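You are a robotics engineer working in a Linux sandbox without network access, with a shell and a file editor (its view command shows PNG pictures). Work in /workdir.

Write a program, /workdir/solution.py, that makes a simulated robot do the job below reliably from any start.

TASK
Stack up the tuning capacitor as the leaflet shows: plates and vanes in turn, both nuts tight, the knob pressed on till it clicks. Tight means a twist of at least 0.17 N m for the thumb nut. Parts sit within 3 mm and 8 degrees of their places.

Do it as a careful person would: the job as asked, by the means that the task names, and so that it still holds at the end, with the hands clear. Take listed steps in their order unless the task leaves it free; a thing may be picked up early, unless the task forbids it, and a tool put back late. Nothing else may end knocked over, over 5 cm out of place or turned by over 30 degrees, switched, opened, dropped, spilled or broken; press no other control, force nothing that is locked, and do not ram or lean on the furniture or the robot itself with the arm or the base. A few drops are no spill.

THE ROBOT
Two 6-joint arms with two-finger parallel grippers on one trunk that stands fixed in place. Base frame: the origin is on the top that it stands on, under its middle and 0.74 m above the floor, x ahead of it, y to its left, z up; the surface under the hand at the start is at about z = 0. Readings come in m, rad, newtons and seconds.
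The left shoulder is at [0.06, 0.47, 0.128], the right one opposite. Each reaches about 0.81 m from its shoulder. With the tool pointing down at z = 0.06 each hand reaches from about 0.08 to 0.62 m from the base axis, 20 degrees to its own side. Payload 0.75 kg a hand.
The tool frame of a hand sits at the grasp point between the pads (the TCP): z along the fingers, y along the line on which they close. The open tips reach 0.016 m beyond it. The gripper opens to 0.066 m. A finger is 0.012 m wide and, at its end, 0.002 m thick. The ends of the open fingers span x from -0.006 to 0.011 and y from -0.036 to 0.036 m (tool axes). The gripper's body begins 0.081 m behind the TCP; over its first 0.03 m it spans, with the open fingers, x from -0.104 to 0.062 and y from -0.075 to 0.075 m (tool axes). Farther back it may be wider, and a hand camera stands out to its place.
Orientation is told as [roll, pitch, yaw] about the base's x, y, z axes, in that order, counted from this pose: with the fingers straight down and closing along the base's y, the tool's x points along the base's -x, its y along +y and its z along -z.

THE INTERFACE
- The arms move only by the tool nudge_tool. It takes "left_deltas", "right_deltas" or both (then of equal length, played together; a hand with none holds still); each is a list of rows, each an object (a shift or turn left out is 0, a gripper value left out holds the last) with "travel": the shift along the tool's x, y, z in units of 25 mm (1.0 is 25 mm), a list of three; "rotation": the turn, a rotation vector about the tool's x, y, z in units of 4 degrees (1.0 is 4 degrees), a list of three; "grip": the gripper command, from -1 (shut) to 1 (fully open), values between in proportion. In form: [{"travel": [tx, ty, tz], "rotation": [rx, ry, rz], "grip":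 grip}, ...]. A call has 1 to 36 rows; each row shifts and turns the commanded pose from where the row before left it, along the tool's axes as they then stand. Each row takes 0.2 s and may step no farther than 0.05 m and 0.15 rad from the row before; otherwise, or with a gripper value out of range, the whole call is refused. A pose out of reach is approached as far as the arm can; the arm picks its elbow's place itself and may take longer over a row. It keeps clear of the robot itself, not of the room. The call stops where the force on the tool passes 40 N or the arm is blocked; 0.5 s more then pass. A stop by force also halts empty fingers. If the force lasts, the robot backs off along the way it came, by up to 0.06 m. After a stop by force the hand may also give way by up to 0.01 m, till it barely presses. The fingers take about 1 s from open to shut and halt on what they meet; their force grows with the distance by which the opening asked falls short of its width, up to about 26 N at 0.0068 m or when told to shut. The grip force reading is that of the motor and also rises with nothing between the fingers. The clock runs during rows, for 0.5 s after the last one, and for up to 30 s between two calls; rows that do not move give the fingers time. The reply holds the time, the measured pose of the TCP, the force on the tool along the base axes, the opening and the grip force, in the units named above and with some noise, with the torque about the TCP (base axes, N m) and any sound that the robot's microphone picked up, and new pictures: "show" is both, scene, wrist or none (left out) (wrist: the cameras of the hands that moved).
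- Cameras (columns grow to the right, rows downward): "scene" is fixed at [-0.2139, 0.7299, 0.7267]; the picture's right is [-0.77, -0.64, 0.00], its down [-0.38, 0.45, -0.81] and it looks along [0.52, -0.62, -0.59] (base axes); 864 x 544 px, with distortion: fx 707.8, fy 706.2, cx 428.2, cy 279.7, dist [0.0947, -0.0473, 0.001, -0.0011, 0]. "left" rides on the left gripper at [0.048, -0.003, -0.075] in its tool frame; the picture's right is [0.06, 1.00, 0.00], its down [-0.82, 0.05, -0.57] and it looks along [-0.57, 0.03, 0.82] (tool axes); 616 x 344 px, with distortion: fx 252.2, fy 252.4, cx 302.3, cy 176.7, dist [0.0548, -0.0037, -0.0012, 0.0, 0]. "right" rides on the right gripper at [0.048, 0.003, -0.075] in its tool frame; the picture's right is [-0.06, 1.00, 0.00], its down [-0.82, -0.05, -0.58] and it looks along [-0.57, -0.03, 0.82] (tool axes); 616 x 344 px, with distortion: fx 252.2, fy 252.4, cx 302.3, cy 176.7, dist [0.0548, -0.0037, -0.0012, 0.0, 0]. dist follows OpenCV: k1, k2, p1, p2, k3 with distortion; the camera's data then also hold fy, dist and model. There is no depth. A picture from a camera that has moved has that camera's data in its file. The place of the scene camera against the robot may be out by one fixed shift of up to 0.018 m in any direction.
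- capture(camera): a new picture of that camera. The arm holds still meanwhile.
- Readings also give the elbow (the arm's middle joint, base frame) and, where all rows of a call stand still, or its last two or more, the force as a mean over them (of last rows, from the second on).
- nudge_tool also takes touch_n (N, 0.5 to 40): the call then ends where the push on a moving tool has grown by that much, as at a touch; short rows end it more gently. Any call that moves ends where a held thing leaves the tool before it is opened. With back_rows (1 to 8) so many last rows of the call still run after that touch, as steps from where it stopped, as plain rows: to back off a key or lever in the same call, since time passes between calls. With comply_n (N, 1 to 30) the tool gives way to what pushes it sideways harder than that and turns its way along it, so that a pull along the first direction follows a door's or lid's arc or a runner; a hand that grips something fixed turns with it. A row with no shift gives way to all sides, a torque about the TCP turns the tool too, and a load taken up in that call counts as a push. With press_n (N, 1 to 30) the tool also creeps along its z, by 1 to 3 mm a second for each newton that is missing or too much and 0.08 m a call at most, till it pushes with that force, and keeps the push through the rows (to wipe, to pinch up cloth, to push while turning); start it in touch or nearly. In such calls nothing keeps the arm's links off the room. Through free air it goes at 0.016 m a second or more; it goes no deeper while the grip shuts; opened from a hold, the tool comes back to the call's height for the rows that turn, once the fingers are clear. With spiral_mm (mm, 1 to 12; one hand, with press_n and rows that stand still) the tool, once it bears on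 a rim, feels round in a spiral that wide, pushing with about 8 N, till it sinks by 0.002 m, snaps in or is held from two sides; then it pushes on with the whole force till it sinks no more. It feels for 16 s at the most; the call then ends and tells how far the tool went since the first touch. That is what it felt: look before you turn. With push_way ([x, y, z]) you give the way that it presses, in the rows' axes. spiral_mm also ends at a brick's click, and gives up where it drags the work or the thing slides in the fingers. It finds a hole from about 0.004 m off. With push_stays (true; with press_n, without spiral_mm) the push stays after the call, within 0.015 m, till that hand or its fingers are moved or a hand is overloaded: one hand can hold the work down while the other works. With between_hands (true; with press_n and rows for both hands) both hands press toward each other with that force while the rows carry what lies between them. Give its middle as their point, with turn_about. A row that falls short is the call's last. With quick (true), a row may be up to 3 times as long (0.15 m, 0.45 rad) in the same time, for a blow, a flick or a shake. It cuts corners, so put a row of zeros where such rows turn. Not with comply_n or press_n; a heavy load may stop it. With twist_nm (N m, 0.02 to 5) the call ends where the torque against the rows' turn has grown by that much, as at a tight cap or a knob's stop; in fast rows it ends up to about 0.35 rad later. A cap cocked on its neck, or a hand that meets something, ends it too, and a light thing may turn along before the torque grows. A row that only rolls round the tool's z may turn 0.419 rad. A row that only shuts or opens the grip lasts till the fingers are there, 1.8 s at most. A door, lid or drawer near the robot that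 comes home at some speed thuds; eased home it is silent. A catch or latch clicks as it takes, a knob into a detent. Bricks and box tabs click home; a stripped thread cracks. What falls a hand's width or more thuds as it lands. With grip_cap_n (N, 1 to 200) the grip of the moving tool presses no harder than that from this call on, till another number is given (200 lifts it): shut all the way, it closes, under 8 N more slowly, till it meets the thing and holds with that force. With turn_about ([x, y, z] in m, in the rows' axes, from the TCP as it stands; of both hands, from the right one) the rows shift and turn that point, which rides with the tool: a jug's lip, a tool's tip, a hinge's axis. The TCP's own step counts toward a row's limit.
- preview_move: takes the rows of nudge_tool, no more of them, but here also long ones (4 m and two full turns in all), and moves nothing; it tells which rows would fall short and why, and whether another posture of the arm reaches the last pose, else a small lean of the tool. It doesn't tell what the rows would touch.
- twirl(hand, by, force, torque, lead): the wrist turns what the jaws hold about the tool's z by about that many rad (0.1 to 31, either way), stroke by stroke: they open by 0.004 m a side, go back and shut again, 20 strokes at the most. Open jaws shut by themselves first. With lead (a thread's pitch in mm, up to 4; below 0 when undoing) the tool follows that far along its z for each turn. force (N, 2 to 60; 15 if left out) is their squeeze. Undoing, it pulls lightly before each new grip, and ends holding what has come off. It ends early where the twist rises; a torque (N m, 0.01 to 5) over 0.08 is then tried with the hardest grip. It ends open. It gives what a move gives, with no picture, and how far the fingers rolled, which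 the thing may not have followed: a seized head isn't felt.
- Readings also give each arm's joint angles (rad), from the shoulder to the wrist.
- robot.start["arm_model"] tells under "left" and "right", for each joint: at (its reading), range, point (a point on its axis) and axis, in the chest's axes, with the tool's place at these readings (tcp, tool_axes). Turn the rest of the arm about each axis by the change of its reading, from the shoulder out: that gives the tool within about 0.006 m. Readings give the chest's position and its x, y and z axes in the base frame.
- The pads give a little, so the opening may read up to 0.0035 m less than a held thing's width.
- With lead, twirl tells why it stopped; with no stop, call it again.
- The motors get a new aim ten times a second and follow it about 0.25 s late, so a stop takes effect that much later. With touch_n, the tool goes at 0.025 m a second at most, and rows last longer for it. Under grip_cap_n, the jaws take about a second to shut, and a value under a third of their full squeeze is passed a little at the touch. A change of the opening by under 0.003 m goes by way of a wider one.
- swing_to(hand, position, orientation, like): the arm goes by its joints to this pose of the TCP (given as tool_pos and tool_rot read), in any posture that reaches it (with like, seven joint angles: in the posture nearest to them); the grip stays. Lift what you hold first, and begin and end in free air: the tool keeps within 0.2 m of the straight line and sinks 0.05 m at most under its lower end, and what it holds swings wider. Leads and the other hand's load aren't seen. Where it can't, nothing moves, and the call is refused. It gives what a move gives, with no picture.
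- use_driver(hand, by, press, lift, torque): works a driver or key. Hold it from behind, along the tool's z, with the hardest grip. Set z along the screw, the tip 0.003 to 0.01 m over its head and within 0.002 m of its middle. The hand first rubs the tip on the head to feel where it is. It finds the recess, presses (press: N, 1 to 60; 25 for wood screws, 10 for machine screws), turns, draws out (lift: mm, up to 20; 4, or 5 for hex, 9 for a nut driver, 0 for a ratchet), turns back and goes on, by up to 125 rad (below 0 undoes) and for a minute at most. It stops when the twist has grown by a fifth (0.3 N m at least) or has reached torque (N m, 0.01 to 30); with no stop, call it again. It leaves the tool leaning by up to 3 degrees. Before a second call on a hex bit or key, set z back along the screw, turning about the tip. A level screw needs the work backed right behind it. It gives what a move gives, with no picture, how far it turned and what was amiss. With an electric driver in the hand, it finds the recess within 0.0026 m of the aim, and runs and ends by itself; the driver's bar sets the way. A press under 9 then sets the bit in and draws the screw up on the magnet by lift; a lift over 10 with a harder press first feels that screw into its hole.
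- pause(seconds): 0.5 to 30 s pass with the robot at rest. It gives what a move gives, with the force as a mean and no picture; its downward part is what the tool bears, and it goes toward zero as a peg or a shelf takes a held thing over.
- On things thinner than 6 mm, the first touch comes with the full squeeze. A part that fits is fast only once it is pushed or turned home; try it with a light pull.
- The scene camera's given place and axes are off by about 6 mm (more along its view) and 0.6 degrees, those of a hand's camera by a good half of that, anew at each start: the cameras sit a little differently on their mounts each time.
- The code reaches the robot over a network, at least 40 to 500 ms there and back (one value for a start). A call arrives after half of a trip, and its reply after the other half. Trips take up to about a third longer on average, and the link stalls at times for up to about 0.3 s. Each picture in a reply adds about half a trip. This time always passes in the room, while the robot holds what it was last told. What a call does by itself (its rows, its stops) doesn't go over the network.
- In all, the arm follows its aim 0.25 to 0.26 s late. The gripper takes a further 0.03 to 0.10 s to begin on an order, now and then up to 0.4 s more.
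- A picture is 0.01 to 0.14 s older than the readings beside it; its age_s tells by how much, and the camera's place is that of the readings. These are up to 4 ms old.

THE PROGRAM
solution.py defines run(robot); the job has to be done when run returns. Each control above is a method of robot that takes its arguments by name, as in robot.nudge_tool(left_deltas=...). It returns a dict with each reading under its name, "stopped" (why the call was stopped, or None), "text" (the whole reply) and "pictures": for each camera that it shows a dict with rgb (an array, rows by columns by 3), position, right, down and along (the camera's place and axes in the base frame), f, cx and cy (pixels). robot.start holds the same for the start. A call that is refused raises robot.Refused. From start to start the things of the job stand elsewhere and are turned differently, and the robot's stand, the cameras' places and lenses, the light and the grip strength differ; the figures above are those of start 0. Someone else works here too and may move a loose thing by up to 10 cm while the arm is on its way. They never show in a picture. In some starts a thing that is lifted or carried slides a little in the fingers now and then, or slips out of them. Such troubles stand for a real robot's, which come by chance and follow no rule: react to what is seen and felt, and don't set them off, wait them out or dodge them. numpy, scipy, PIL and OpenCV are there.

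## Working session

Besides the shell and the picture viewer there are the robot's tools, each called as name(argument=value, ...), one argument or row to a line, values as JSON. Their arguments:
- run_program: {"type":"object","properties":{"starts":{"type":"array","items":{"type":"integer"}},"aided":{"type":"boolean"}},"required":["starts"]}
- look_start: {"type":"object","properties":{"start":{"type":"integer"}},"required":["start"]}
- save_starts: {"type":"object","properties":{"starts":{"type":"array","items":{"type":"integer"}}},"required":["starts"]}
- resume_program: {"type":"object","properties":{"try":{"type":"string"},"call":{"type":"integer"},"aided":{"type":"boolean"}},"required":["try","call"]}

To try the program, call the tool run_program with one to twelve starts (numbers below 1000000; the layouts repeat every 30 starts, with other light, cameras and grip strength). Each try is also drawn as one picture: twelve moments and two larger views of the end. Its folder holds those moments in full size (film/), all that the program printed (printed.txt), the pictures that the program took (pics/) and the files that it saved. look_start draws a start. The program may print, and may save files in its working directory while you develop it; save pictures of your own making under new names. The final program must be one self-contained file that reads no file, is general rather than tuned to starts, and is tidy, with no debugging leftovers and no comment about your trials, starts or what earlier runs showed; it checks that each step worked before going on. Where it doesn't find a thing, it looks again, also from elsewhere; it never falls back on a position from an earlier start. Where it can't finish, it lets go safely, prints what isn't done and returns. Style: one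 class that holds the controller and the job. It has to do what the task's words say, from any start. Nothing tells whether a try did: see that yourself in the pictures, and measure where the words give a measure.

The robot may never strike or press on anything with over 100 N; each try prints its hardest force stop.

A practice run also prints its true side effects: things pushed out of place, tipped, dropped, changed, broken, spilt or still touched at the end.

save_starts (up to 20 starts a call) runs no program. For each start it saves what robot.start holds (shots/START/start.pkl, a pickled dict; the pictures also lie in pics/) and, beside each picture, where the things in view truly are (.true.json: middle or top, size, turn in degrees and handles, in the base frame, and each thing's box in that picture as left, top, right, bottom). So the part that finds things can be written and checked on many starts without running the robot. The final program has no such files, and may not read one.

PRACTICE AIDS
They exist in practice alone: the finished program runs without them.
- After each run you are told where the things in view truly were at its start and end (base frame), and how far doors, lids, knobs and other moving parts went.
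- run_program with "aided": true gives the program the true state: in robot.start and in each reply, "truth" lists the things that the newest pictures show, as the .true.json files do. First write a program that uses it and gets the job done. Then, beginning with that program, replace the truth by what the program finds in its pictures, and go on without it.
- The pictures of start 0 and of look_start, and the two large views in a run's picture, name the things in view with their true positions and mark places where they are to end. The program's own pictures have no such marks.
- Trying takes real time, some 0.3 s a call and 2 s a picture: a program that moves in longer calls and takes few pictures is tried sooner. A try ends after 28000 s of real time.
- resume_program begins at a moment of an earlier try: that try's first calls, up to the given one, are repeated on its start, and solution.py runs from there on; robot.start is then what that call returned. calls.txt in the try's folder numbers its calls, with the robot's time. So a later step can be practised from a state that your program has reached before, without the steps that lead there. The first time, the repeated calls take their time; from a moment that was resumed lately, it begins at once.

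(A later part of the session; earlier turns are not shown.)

```bash
cd /workdir; cat src/r_parts.py src/s_job.py
```

```text
    # ------------------------------------------------------------ finding the loose parts

    def unclaimed(self, above):
        """The cells of a view from above in which neither the capacitor nor a known part shows."""
        bodies = [apply(part.T, part.kind.points) for part in self.parts]
        bodies += [apply(self.base, BASE.points[BASE.points[:, 2] < 0.03])]
        bodies += [apply(self.base @ step.seat, step.kind.points) for step in self.stack]
        taken = cv2.dilate(np.max([silhouette(above.view, body) for body in bodies], 0), np.ones((4, 4)))
        return shows(Record(clear=1 - taken), project(above.view, apply(inv(above.view.T), above.grid)))

    def missing(self, kind):
        """How many parts of a kind are still wanted, and neither known to lie somewhere nor in a hand."""
        wanted = sum(step.kind is kind for step in assembly_steps()[len(self.stack):])
        return wanted - sum(thing is not None and thing.kind is kind for thing in self.parts + [arm.load for arm in self.arms])

    def find_parts(self, views, least):
        """Searches these views for the parts that are missing, the big kinds first; runners-up are kept as spares."""
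        aboves = [above for above in map(from_above, views) if above is not None]
        tables = [self.open_table(above) for above in aboves]
        for kind in (END_PLATE, PLATE, VANE, KNOB, NUT, COLLAR):
            missing, known, places, found = self.missing(kind), len(self.spares), [], []
            for above, table in zip(aboves, tables) if missing > 0 else ():
                above.allowed = table & self.unclaimed(above)
                places += likely_places(above, kind, 4)
            for place in sorted(places, key=lambda place: -place.merit)[:12 + 6 * missing]:
                if sum(part.score > 0.8 for part in found) >= missing:
                    break
                if not any(overlap(part, new_part(kind, place.T)) for part in found if part.score > 0.7 or kind.round):
                    found.append(self.spot(place, kind, aboves))
            for part in found:
                part.score -= 0.08 * sum(other.kind is kind and overlap(part, other) for other in self.lost)
            for part in sorted(found, key=lambda part: -part.score):
                if part.score > 0.35 and not any(overlap(part, other) for other in self.parts + self.spares[known:]):
                    (self.parts if part.score > least and self.missing(kind) > 0 else self.spares).append(part)
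            self.log += found  #dbg
            self.say('found', kind.name, len(places), [(round(p.score, 2), apply(p.T, kind.middle)) for p in self.parts if p.kind is kind])  #dbg

    def spot(self, place, kind, aboves):
        """The part at a likely place, scored by shape and colour; a small one is judged in several views."""
        def judged(view, T):
            fit = self.locate(view, kind, T, 0.01, True)
            if fit is None or abs(apply(fit.T, kind.middle)[2] - 0.012) > 0.035:
                return new_part(kind, T, 0.3)
            return new_part(kind, fit.T, fit.score + colour_merit(view, kind, fit.T))

        turns = [np.eye(4)] + [turned_about(np.eye(4), kind.middle, rot_z(np.pi))] * (len(kind.holes) > 1)
        part = max((judged(place.view, place.T @ about) for about in turns), key=lambda part: part.score)
        if kind.round and part.score > 0.4:
            middle = apply(place.T, kind.middle)
            others = [above.view for above in aboves if above.view is not place.view and open_at(above, middle, kind.radius)]
            others = [judged(view, place.T) for view in sorted(others, key=lambda view: norm(view.T[:3, 3] - middle))[:2]]
            score = (sum(other.score for other in (part, *others)) + 0.2) / (1.3 + len(others))
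            part = max((part, *others), key=lambda part: part.score)
            part.score = score
        return part

    def astray_in(self, views, kind):
        """The part that shows best in these views, in any attitude, on or against the capacitor; None if there is none."""
        capacitor, centre, found = stacked_shape(self.stack), apply(self.base, (0, 0, 0.04)), []
        mounted = [self.base @ step.seat for step in self.stack if step.kind is kind]
        for view in views:
            back, sight = inv(view.T), centre - view.T[:3, 3]
            bodies = [(capacitor, back @ self.base)] + [(step.kind.shape, back @ self.base @ step.seat) for step in self.stack]
            poses = [pose(rot, centre + farther * sight - rot @ kind.middle) for rot in all_attitudes(kind) for farther in (-0.12, 0.02, 0.16)]
            guesses = [back @ T for T in poses if facing(view, kind, T) > 0.45]
            for guess in search(unexplained(view, bodies), kind.shape, guesses, 0.05 * view.f[0] / norm(sight), 30):
                fit = fit_shape(view, kind.shape, guess, [0.015] * 3 + [0.3] * 3, (7, 6, 5, 4, 3, 2, 2, 1.5), bodies[:1])
                T = view.T @ fit.T
                if (fit.score > 0.5 and abs(lowest_point(new_part(kind, T)) - 0.05) < 0.056
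                        and all(likeness(T, seat) < 0.5 for seat in mounted)):
                    found.append(self.confirmed(new_part(kind, T), views, capacitor))
        self.log = found  #dbg
        return max(found, key=lambda part: part.score, default=None)

    def confirmed(self, part, views, capacitor):
        """Scores a part by the views that show it best."""
        kind, scores = part.kind, [0.3, 0.3]
        for view in views:
            back = inv(view.T)
            fit = fit_shape(view, kind.shape, back @ part.T, [0.002] * 3 + [0.02] * 3, (3, 2, 1.5), [(capacitor, back @ self.base)])
            if fit.count > 40 and facing(view, kind, part.T) > 0.35:
                scores.append(fit.score)
        part.score = np.mean(sorted(scores)[-3:])
        part.all = np.round(scores[2:], 2)  #dbg
        return part

    # ------------------------------------------------------------ the job

    def get_bearings(self):
        """Finds the base, learns from it how both arms truly stand, and then finds the loose parts."""
        for arm in self.arms:
            self.sight_fingers(self.look(arm, grip=OPEN))
        for turned in (0.0, 0.4, -0.4):
            self.robot.tag = 'survey'  #dbg
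            views = self.survey(turned)
            self.robot.tag = 'calib'  #dbg
            self.map_table(views)
            if self.find_base(views) and all(self.calibrate(arm, 4, 0.025) for arm in self.arms[::-1]):
                self.map_table(views)
                self.find_parts(views, 0.5)
                self.clear_map()
                self.robot.tag = 'shift'  #dbg
                return
        raise Unfinished('the base was not found')

    def find_base_again(self):
        """Measures the base anew: near where it should be, or else wherever it turns up on the table."""
        self.mark_base(self.base)
        arms = sorted(self.arms, key=lambda arm: norm(true_tool(arm, arm.q)[:3, 3] - self.base[:3, 3]))
        for turned in (None, 0.0, 0.4, -0.4):
            if (turned is None or self.find_base(self.survey(turned))) and all(self.calibrate(arm, 2, 0.02) for arm in arms):
                self.base_fresh = True
                return
        raise Unfinished('the base was lost from sight')

    def finds_more(self, kind, views, least):
        missing = self.missing(kind)
        self.find_parts(views, least)
        return self.missing(kind) < missing

    def search_nearby(self, kind):
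        """Looks for a missing part round about where one went missing; tells whether one was found."""
        for part in self.lost[::-1]:
            if part.kind is kind and not part.sought and part.score > 0.55:
                part.sought, place = True, apply(part.T, kind.middle) * (1, 1, 0)
                for least, distance in ((0.62, 0.3), (0.58, 0.18)):
                    if self.finds_more(kind, self.look_around(place, distance, 3), least):
                        return True
        return False

    def take_spare(self, kind, least):
        """Counts the best runner-up of the searches as a part, to be looked at closely; tells whether there was one."""
        spares = [part for part in self.spares if part.kind is kind and part.score > least]
        if spares:
            self.parts.append(max(spares, key=lambda part: part.score))
        return bool(spares)

    def search_table(self, kind):
        """Looks for a missing part all over the table in several ways; tells whether one was found."""
        return any(self.finds_more(kind, self.survey(*next(self.searches)), 0.5) or self.take_spare(kind, 0.35) for _ in SEARCHES)

    def choose(self, step):
        """The loose part that is handiest for a step."""
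        def cost(part):
            plan = self.plan_grasp(part, step)
            return (20 if plan is None else plan.total) + 2 * part.failures - part.score

        kind = step.kind
        if not (any(part.kind is kind for part in self.parts)
                or self.search_nearby(kind) or self.take_spare(kind, 0.5) or self.search_table(kind)):
            raise Unfinished(f'no {kind.name} was found')
        parts = [part for part in self.parts if part.kind is kind]
        return parts[0] if len(parts) == 1 else min(parts, key=cost)

    def finish(self, arm, step, held, tight):
        """Sees to it that a part that was let go on its pins is home; tells whether it is, or None if it is not on them."""
        for attempt in range(4):
            seen = self.check_seat(arm, step)
            if seen is None and not self.base_fresh:
                self.find_base_again()
                seen = self.check_seat(arm, step)
            if seen is None:
                return None
            if seen.home and (tight or step.kind is not NUT) and (self.clicked() or step.kind is not KNOB):
                return True
            if attempt == 3:
                break
            if step.kind is KNOB:
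                self.press_knob(arm, step)
            elif step.kind is NUT:
                tight = self.retighten(arm, step, np.clip(seen.T[2, 3] / MM - 2, 0, 5.6))
            else:
                with contextlib.suppress(Dropped):
                    self.reseat(arm, step, held, seen)
        return False

    def put_on(self, step):
        """Fetches a part and puts it in its place; tells whether it is home there."""
        for attempt in range(24):
            if len(self.stack) <= 6 and norm(self.base[:3, 3] - self.base_placed) > 0.02:
                self.bring_base_in_reach()
            self.say('=====', len(self.stack), step.kind.name, attempt)  #dbg
            arm, held, tight = None, None, False
            try:
                arm = self.pick(self.choose(step), step)
                held = arm and arm.load
                seat = arm and self.thread(arm, step)
                if seat is None:
                    continue
                if step.kind is NUT:
                    tight = self.tighten(arm, step, seat)
                else:
                    self.lower(arm, step, seat)
                    self.release(arm)
            except Dropped:
                if arm is None or norm(self.lost[-1].T[:2, 3] - self.base[:2, 3]) > 0.1:
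                    continue
            home = self.finish(arm, step, held, tight)
            if home is None:
                self.lose(new_part(step.kind, shift(*self.base[:2, 3]), 1.0))
                if self.search_nearby(step.kind) or self.search_table(step.kind):
                    continue
                home = self.finish(arm, step, held, tight)
            if home is None:
                break
            return home
        raise Unfinished(f'the {step.kind.name} could not be put on')

    def let_go(self):
        """Sets down what the hands still hold, and takes them clear."""
        for arm in self.arms:
            try:
                if arm.load is not None:
                    self.rise(arm, SHAFT_TOP + 0.028)
                    self.put_down(arm)
            except Exception:
                arm.load = None
            self.set_grip(arm, min(OPEN, arm.width + 0.012))
            self.rise(arm, SHAFT_TOP + 0.028)
            self.park(arm)

    def run(self):
        steps, faults = assembly_steps(), []
        try:
            self.get_bearings()
            self.bring_base_in_reach()
            for step in steps:
                self.robot.tag = f'step{len(self.stack)}'  #dbg
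                if not self.put_on(step):
                    faults.append(f'the {step.kind.name} (part {len(self.stack) + 1}) is on, but not surely home')
                self.stack.append(step)
                self.base_fresh = False
                self.stack_truth()  #dbg
        except Exception as trouble:
            import traceback; self.say(traceback.format_exc())  #dbg
            faults.append(f'{trouble}; still to go on: ' + ', '.join(step.kind.name for step in steps[len(self.stack):]))
        self.let_go()
        print('Not done: ' + '; '.join(faults) if faults else 'The capacitor is stacked, both nuts are tight and the knob has clicked.')
```

```bash
cd /workdir; cat src/h_find.py src/n_see.py
```

```text
# ---------------------------------------------------------------- finding things anywhere in a picture

FINE = 0.002


def from_above(view, z=0.012):
    """The picture redrawn on a square grid at height z, x along its rows; None if it shows no table."""
    shown = GRID[mat_at(view, GRID, 0.55) != 0]
    if len(shown) < 200:
        return None
    spans = [np.arange(low - 0.02, high + 0.02, FINE) for low, high in zip(shown.min(0)[:2], shown.max(0)[:2])]
    grid = np.stack(np.meshgrid(*spans, z, indexing='ij'), -1)[:, :, 0]
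    pixels = project(view, apply(inv(view.T), grid)).astype(np.float32)
    smooth = cv2.GaussianBlur(view.image, (0, 0), 0.3 * FINE * view.f[0] / view.T[2, 3])
    return Record(view=view, grid=grid, image=cv2.remap(smooth, pixels[..., 0], pixels[..., 1], cv2.INTER_LINEAR),
                  clear=(mat_at(view, grid, 0.55) != 0).astype(np.uint8), allowed=None, responses=None)


def colour_match(view, colours, kind):
    """Near 1 for colours that a kind can have; brightness, redness and yellowness are taken against the mat's."""
    red, green, blue = np.moveaxis(np.log(colours + 4) - view.mat_colour, -1, 0)
    traits = np.stack([green, red - green, green - blue], -1)
    low, high = np.transpose(kind.colour)
    excess = np.maximum(np.maximum(low - traits, traits - high), 0) / (0.15, 0.05, 0.05)
    return np.exp(-0.5 * (excess ** 2).sum(-1))


def silhouette(view, points):
    """The mask of the pixels that a convex body with these corners (base frame) covers."""
    mask, pixels = np.zeros_like(view.clear), project(view, apply(inv(view.T), points))
    if shows(view, pixels).any():
        cv2.fillConvexPoly(mask, cv2.convexHull(np.rint(np.clip(pixels, -2000, 2000)).astype(np.int32)), 1)
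    return mask


def colour_merit(view, kind, T):
    """About 0 if a part at T (base frame) has its colour and that colour ends at its outline; else below."""
    body = silhouette(view, apply(T, kind.points))
    distance = cv2.distanceTransform(1 - body, cv2.DIST_L2, 3)
    inside, around = (body > 0) & (view.clear > 0), (distance > 1.5) & (distance < 2.5 + np.sqrt(body.sum()) / 4) & (view.clear > 0)
    if not inside.any() or not around.any():
        return -1.0
    shares = [colour_match(view, view.image[where], kind).mean() for where in (inside, around)]
    return 0.6 * min(shares[0] - 0.6, 0.1) - (1.2 if kind is COLLAR else 0.5) * shares[1]


def peaks(scores, least, most):
    """The cells of the highest local maxima."""
    rows, columns = np.nonzero((scores >= cv2.dilate(scores, np.ones((11, 11)))) & (scores > least))
    order = np.argsort(-scores[rows, columns])[:most]
    return list(zip(rows[order], columns[order]))


def outline_match(above, kind):
    """For each cell: how well a level part with its middle there matches the edges, and at which turn."""
    edges = kind.shape.edges
    rims = edges[(edges[:, 9] >= 0) & (edges[:, 5] == 0) & (edges[:, 2] < 25)]
    rims = rims[::1 + len(rims) // 90]
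    pad, (height, width) = int(kind.radius / FINE) + 2, above.clear.shape
    responses = np.pad(edge_responses(above), ((0, 0), (pad, pad), (pad, pad)), constant_values=0.15)
    best, yaws = np.zeros((height, width), np.float32), np.zeros((height, width))
    for yaw in np.arange(72) * 5 * DEG:
        cells = np.rint((rims[:, :3] * MM - kind.middle) @ rot_z(yaw).T / FINE).astype(int) + pad
        normals = rims[:, 6:9] @ rot_z(yaw).T
        bins = np.rint(np.arctan2(normals[:, 0], normals[:, 1]) / np.pi * 8).astype(int) % 8
        scores = np.zeros_like(best)
        for index, (row, column, _) in zip(bins, cells):
            scores += responses[index, row:row + height, column:column + width]
        yaws[scores > best] = yaw
        best = np.maximum(best, scores)
    return best / len(rims), yaws


def open_at(above, point, radius):
    """Whether nearly all within radius of a point is open to be searched in this view from above."""
    near = np.linalg.norm(above.grid[..., :2] - point[:2], axis=-1) < radius
    return (above.allowed & near).sum() > 0.7 * np.pi * (radius / FINE) ** 2


def likely_places(above, kind, most):
    """Level poses in which a part may lie: flat kinds go by outline and colour, round ones by a spot of colour."""
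    if not above.allowed.any():
        return []
    match = colour_match(above.view, above.image, kind).astype(np.float32)
    if kind.round:
        size = kind.points[:, 0].max() / FINE
        scores = cv2.GaussianBlur(match * above.allowed, (0, 0), 0.5 * size) - cv2.GaussianBlur(match, (0, 0), 1.4 * size)
        yaws = np.zeros_like(scores)
    else:
        scores, yaws = outline_match(above, kind)
        scores *= 0.6 + 0.4 * np.minimum(1.5 * cv2.GaussianBlur(match * above.allowed, (0, 0), 5), 1)
    return [Record(view=above.view, T=flat(*above.grid[cell][:2], yaws[cell]) @ shift(*-kind.middle[:2]), merit=scores[cell])
            for cell in peaks(scores * above.allowed, 0.12 if kind.round else 0.25, most)]


def facing(view, kind, T):
    """How squarely a view shows a flat part at T (base frame), from 0 (edge-on) to 1; a round part always shows well."""
    return 1.0 if kind.round else abs(T[:3, 2] @ unit(apply(T, kind.middle) - view.T[:3, 3]))


def unexplained(view, bodies):
    """The view at half its size, without the edges of these shapes at their poses (camera frame)."""
    small = Record(image=cv2.resize(view.image, None, fx=0.5, fy=0.5, interpolation=cv2.INTER_AREA), clear=view.clear[::2, ::2],
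                   f=view.f / 2, c=view.c / 2 - 0.25, k=view.k, T=view.T, responses=None)
    known = np.zeros(edge_responses(small).shape, np.uint8)
    for shape, T in bodies:
        _, pixels, normals = seen_edges(small, shape, T, [body for body in bodies if body[0] is not shape])
        for pixel, angle in zip(np.rint(pixels).astype(int).tolist(), np.arctan2(*normals.T[::-1]) / np.pi * 8):
            for index in (int(np.floor(angle)) % 8, int(np.ceil(angle)) % 8):
                cv2.circle(known[index], pixel, 2, 1, -1)
    small.responses = np.where(known > 0, np.minimum(small.responses, 0.1), small.responses)
    return small


def all_attitudes(kind):
    """Rotations that cover the ways in which a fallen part may come to rest; a plate's length stays about level."""
    turns = np.arange(0, 360, 30 if kind.round else 15 if kind is VANE else 7.5)
    pitches = (0,) if kind.round else (-60, -40, -20, 0, 20, 40, 60) if kind is VANE else (-15, 0, 15)
    angles = [(roll, pitch, yaw) for roll in range(0, 360, 20) for pitch in pitches for yaw in turns]
    return Rotation.from_euler('xyz', angles, degrees=True).as_matrix()

    # ------------------------------------------------------------ seeing

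    def look(self, arm, q=None, **options):
        """Travels to q, if given, and takes a picture with the hand's camera."""
        if q is None or not self.travel(arm, q, show='wrist', still=2, **options):
            self.send(arm, [], still=1 + 2 * bool(options), show='wrist', **options)
        return self.wrist_view(arm, self.reply)

    def wrist_view(self, arm, reply):
        view = view_of(reply['pictures'][arm.hand])
        view.arm, view.q, view.width = arm, arm.q, arm.width
        view.T = true_tool(arm, arm.q) @ camera_seat(arm)
        mask_fingers(view, camera_seat(arm), max(arm.width, 0.002))
        view.mat = mat_mask(view)
        view.mat_colour = np.log(np.median(view.image[view.mat], 0) + 4) if view.mat.any() else np.log(np.full(3, 100))
        return view

    def survey(self, turned=0.0, height=0.3):
        """Pictures from high up that together show the whole table."""
        views = []
        for arm in self.arms:
            self.make_way(arm)
            poses = [pose(rot_z(heading * arm.side + turned) @ DOWN, (x, y * arm.side, height)) for x, y, heading in SURVEY]
            readings = [q for q in (readings_for(arm, T) for T in poses) if q is not None and self.clearance(arm, q) > 0.02]
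            views += [self.look(arm, q, grip=OPEN) for q in sorted(readings, key=lambda q: q[5])]
        return views

    def look_around(self, target, distance, count):
        """Pictures of a place from count sides, taken by the nearer arm."""
        arm = min(self.arms, key=lambda arm: norm(arm.shoulder - target))
        options, views = self.viewpoints(arm, target, distance, 18 * DEG, 0.02), []
        self.make_way(arm)
        while options and len(views) < count:
            views.append(self.look(arm, next_viewpoint(options, [view.q for view in views]).q, grip=OPEN))
        return views

    def map_table(self, views):
        """Finds the bare mat, the walls at its edges and the leaflet, by what is now known of the arms."""
        for view in views:
            view.T = true_tool(view.arm, view.q) @ camera_seat(view.arm)
        self.mat = np.any([mat_at(view, GRID) > 0 for view in views], 0)
        solid = cv2.morphologyEx(self.mat.astype(np.uint8), cv2.MORPH_OPEN, np.ones((5, 5)))
        self.back_wall = GRID[solid.sum(1) > 25, 0, 0].max()
        self.side_wall = GRID[0, solid.sum(0) > 25, 1].min()
        self.table_edge = GRID[0, solid.sum(0) > 25, 1].max()
        self.leaflet = fit_leaflet(views)
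        self.say('map', self.back_wall, self.side_wall, self.table_edge, twist_of(self.leaflet))  #dbg

    def viewpoints(self, arm, target, distance, angle, margin):
        """Readings from which the camera sees target at this distance, this angle off the tool's axis."""
        outward = rot_z(np.arctan2(*(target - arm.shoulder)[1::-1]))
        sight = np.array([-np.sin(angle), 0, np.cos(angle)])
        found = []
        for lean, sideways in itertools.product((0, -0.35, 0.3, 0.6, 0.85), (0, -0.3, 0.3)):
            for heading in np.arange(-5, 6) * 0.55:
                rot = outward @ turn((sideways, -lean, 0)) @ rot_z(heading) @ DOWN
                way = rot @ sight
                T = pose(rot, target - distance * way - rot @ arm.seat[:3, 3])
                q = readings_for(arm, T) if way[2] < -0.55 and T[2, 3] > 0.045 + margin else None
                if q is not None and self.clearance(arm, q) > margin:
                    found.append(Record(q=q, way=way, lean=np.hypot(lean, sideways)))
        return found

    def sight_fingers(self, view):
        """Measures how the camera sits on the hand from the outline of the open fingers."""
        arm, shape, given = view.arm, finger_shape(view.width), inv(view.arm.seat)
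        bare = Record(**{**vars(view), 'clear': np.pad(np.ones_like(view.clear)[4:-4, 4:-4], 4), 'responses': None})
        guesses = [shift(x, y, z) @ given for x, y in itertools.product((-0.006, 0, 0.006), repeat=2)
                   for z in np.arange(-10, 11) * 0.0025]
        fits = [fit_shape(bare, shape, T, [0.01] * 3 + [0.005] * 3, (5, 4, 3, 2, 2, 1.5), prior=given)
                for T in search(bare, shape, guesses, 10, 8)]
        fit = max(fits, key=lambda fit: fit.score)
        if fit.score > max(0.6, arm.seat_score):
            arm.errors[12:18], arm.seat_score = twist_of(inv(fit.T) @ given), fit.score
            self.sightings = [s for s in self.sightings if s.arm is not arm or s.mark is not None]
            self.sightings.append(sighting_of(view, fit, None, [0.00006] * 3 + [0.0006] * 3))
        self.say('fingers', arm.hand, fit.score, twist_of(inv(fit.T) @ given) * 1e3)  #dbg

    def sight_base(self, view, doubt):
        """Fits the base in a wrist view, where it is expected within doubt (m); None if it is not there."""
        T = inv(view.T) @ self.base
        steps = (-1, 0, 1) if doubt > 0.006 else (0,)
        guesses = [turned_about(T @ shift(z=0.5 * doubt * z), BASE.middle, turn(np.array(tip) * min(2 * doubt, 0.06)))
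                   for z in steps for tip in itertools.product(steps, repeat=3)]
        span = min(doubt * view.f[0] / norm(T[:3, 3]) * 1.5 + 3, 60)
        fit = best_fit(view, stacked_shape(self.stack), guesses, span, [0.01] * 3 + [0.1] * 3)
        self.say('base', view.arm.hand, fit and (fit.score, fit.count, twist_of(inv(T) @ fit.T) * 1e3))  #dbg
        return fit if fit is not None and fit.score > 0.5 and fit.count > 60 else None

    def calibrate(self, arm, count, doubt):
        """Looks at the base from count sides, and learns from that where the base, the tool and the camera are."""
        self.make_way(arm)
        taken, good = [], 0
        while good < count and len(taken) < 2 + 2 * good:
            target = apply(self.base, (0, 0, 0.03))
            options = (self.viewpoints(arm, target, 0.22, 20 * DEG, 0.015 + doubt)
                       or self.viewpoints(arm, target, 0.3, 30 * DEG, 0.015 + doubt))
            if not options:
                break
            taken.append(next_viewpoint(options, taken).q)
            view = self.look(arm, taken[-1], grip=OPEN)
            if arm.seat_score < 0.88:
                self.sight_fingers(view)
            fit = self.sight_base(view, doubt)
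            if fit is not None:
                self.sightings.append(sighting_of(view, fit, len(self.marks) - 1, [0.0003] * 3 + [0.002] * 3))
                self.marks = adjust(self.arms, self.sightings, self.marks)
                self.base = self.marks[-1]
                good += 1
                doubt = max(0.005, doubt / 2.2)
        self.say('calibrated', arm.hand, arm.errors[:6] / DEG, arm.errors[12:15] * 1e3, twist_of(self.base))  #dbg
        return good >= min(count, 3)

    def locate(self, view, kind, T, doubt, thorough):
        """Fits a loose part that is expected within doubt (m) of T; thorough, it tries all leans and turns."""
        middle = apply(T, kind.middle)
        if not thorough:
            rotations = [T[:3, :3] @ turn(tip) for tip in 0.1 * np.vstack([np.zeros(3), np.eye(3), -np.eye(3)])]
            heights = middle[2] + np.array([-0.003, 0.003])
        else:
            leans = (0.2, 0.45, 0.8, 1.57) + (2.4,) * (kind is NUT) if kind.round else (0.2, 0.42)
            tips = [np.eye(3)] + [turn(rot_z(a)[:, 0] * lean) for lean in leans
                                  for a in np.arange(0, 6.2, np.pi / (8 if lean == 1.57 else 4))]
            yaws = (0,) if kind.round else yaw_of(T if T[2, 2] > 0 else T @ pose(kind.flip)) + np.array([-0.09, 0, 0.09])
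            rotations = [tip @ rot_z(yaw) for tip in tips for yaw in yaws]
            heights = (0.006, 0.014, 0.022) if kind.round else (0.008, 0.019)
        back = inv(view.T)
        guesses = [back @ pose(rot, (*middle[:2], z) - rot @ kind.middle) for rot in rotations for z in heights]
        span = min(doubt * view.f[0] / norm(apply(back, middle)) + 3, 50)
        covers = [] if self.base is None else [(BASE.shape, back @ self.base)]
        fit = best_fit(view, kind.shape, guesses, span, [0.01] * 3 + [0.2] * 3, covers, 8)
        if kind.round:
            upright = [back @ shift(*middle[:2], z - kind.middle[2]) for z in heights]
            fit = plainer(best_fit(view, kind.shape, upright, span, [0.01] * 3 + [0.005] * 3, covers), fit)
            if kind is NUT and fit is not None and norm(fit.T[:3, 3]) < 0.24:
                overturned = [turned_about(T, kind.middle, rot_y(np.pi)) for T in upright]
                other = best_fit(view, kind.shape, overturned, span, [0.01] * 3 + [0.005] * 3, covers)
                fit = other if other is not None and other.score > max(0.62, fit.score - 0.12) else fit
        elif thorough and kind.flip is not None and any(part.kind is kind for part in self.lost):
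            overturned = [turned_about(T, kind.middle, kind.flip) for T in guesses]
            other = best_fit(view, kind.shape, overturned, span, [0.01] * 3 + [0.2] * 3, covers, 8)
            self.say('flipped', fit and fit.score, other and other.score)  #dbg
            fit = other if fit is None or other is not None and other.score > fit.score + 0.04 else fit
        self.say('locate', kind.name, fit and (fit.score, fit.count, apply(view.T @ fit.T, kind.middle), tilt_of(view.T @ fit.T) / DEG))  #dbg
        if fit is None or fit.score < kind.least_score or fit.count < 25:
            return None
        return placed_fit(view, kind, fit)

    def sight_part(self, view, part, least):
        """Improves what is known of a part's pose by a close view; tells whether the part is there."""
        seen = self.locate(view, part.kind, part.T, 0.005, False) if part.views else None
        if seen is None or seen.score < 0.7:
            fits = [seen, self.locate(view, part.kind, part.T, 0.015, True)]
            seen = max((fit for fit in fits if fit is not None), key=lambda fit: fit.score, default=None)
        if seen is None or seen.score < least or seen.score + colour_merit(view, part.kind, seen.T) < part.kind.least_score - 0.08:
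            return False
        seen = seen if part.spread is None else fuse(part.kind, part, seen)
        part.T, part.spread, part.score, part.views = seen.T, seen.spread, seen.score, part.views[-3:] + [view]
        sight = apply(part.T, part.kind.middle) - view.T[:3, 3]
        part.T = shift(*sight / sight[2] * max(0.0, -0.001 - lowest_point(part))) @ part.T
        return True

    def examine(self, part):
        """Looks from several sides at a small part that shows poorly from above; tells whether it is there."""
        def score(view):
            fit = self.locate(view, part.kind, part.T, 0.015, True)
            return 0 if fit is None else fit.score

        views = self.look_around(apply(part.T, part.kind.middle), 0.17, 3) if part.kind.round else []
        part.spread = None
        return bool(views) and self.sight_part(max(views, key=score), part, part.kind.sure_score - 0.05)

    def base_below(self, view):
        """The base's pose as the hand over it sees it, past the part that it carries; None if it is not there."""
        load = view.arm.load
        covers = [] if load is None else [(load.kind.shape, inv(camera_seat(view.arm)) @ load.T)]
        expected = inv(view.T) @ self.base
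        sigma = (0.003, 0.003, 0.001, 0.004, 0.004, 0.03)
        for span, turns, least in ((12, 1, 0.5), (40, 4, 0.65)):
            guesses = [expected @ flat(0, 0, yaw) for yaw in np.arange(-turns, turns + 1) * 0.035]
            fit = best_fit(view, stacked_shape(self.stack), guesses, span, sigma, covers, 2)
            self.say('below', fit and (fit.score, fit.count, twist_of(inv(expected) @ fit.T) * 1e3))  #dbg
            if fit is not None and fit.score > least and fit.count > 25:
                seen = view.T @ fit.T
                if fit.count > 50 and np.linalg.norm(apply(seen, PINS) - apply(self.base, PINS), axis=1).max() > 0.005:
                    self.base = flat(*seen[:2, 3], yaw_of(seen))
                return seen
        return None

    def base_beside(self, arm, above):
        """The base's pose, seen from beside the pose above, for a carried part may hide it; the hand ends at above."""
        seen = None
        self.retreat(arm, above, still=0)
        for aside in (0.08, -0.08):
            q = readings_for(arm, shift(z=0.02) @ above @ shift(y=aside))
            if seen is None and q is not None and self.clearance(arm, q, arm.width, arm.load) > 0.008:
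                self.move(arm, [q], still=3, show='wrist')
                seen = self.base_below(self.wrist_view(arm, self.reply))
                self.retreat(arm, above, still=0)
        return seen

    def inspect_load(self, view, doubt):
        """Measures how the carried part sits in the hand; tells whether it is there."""
        arm, load = view.arm, view.arm.load
        seat = camera_seat(arm)
        contact = apply(inv(load.T), (0.003, 0, TIP - 0.004))
        tips = np.vstack([np.zeros(3), np.eye(3), -np.eye(3), 2 * np.eye(3)[:2], -2 * np.eye(3)[:2]]) * 20 * doubt
        guesses = [inv(seat) @ shift(z=z) @ turned_about(load.T, contact, turn(tip)) for tip in tips for z in (-doubt / 2, doubt / 2)]
        fit = best_fit(view, load.kind.shape, guesses, 3 + doubt * 3500, [0.003] * 3 + [0.1] * 3)
        if load.kind.round:
            fit = plainer(best_fit(view, load.kind.shape, guesses[:2], 3 + doubt * 3500, [0.003] * 3 + [0.005] * 3), fit)
        self.say('load', fit and (fit.score, fit.count, twist_of(inv(load.T) @ seat @ fit.T) * 1e3))  #dbg
        if fit is None or fit.score < load.kind.least_score - 0.1 or fit.count < 15:
            return False
        load.T = seat @ fit.T
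        return True
```

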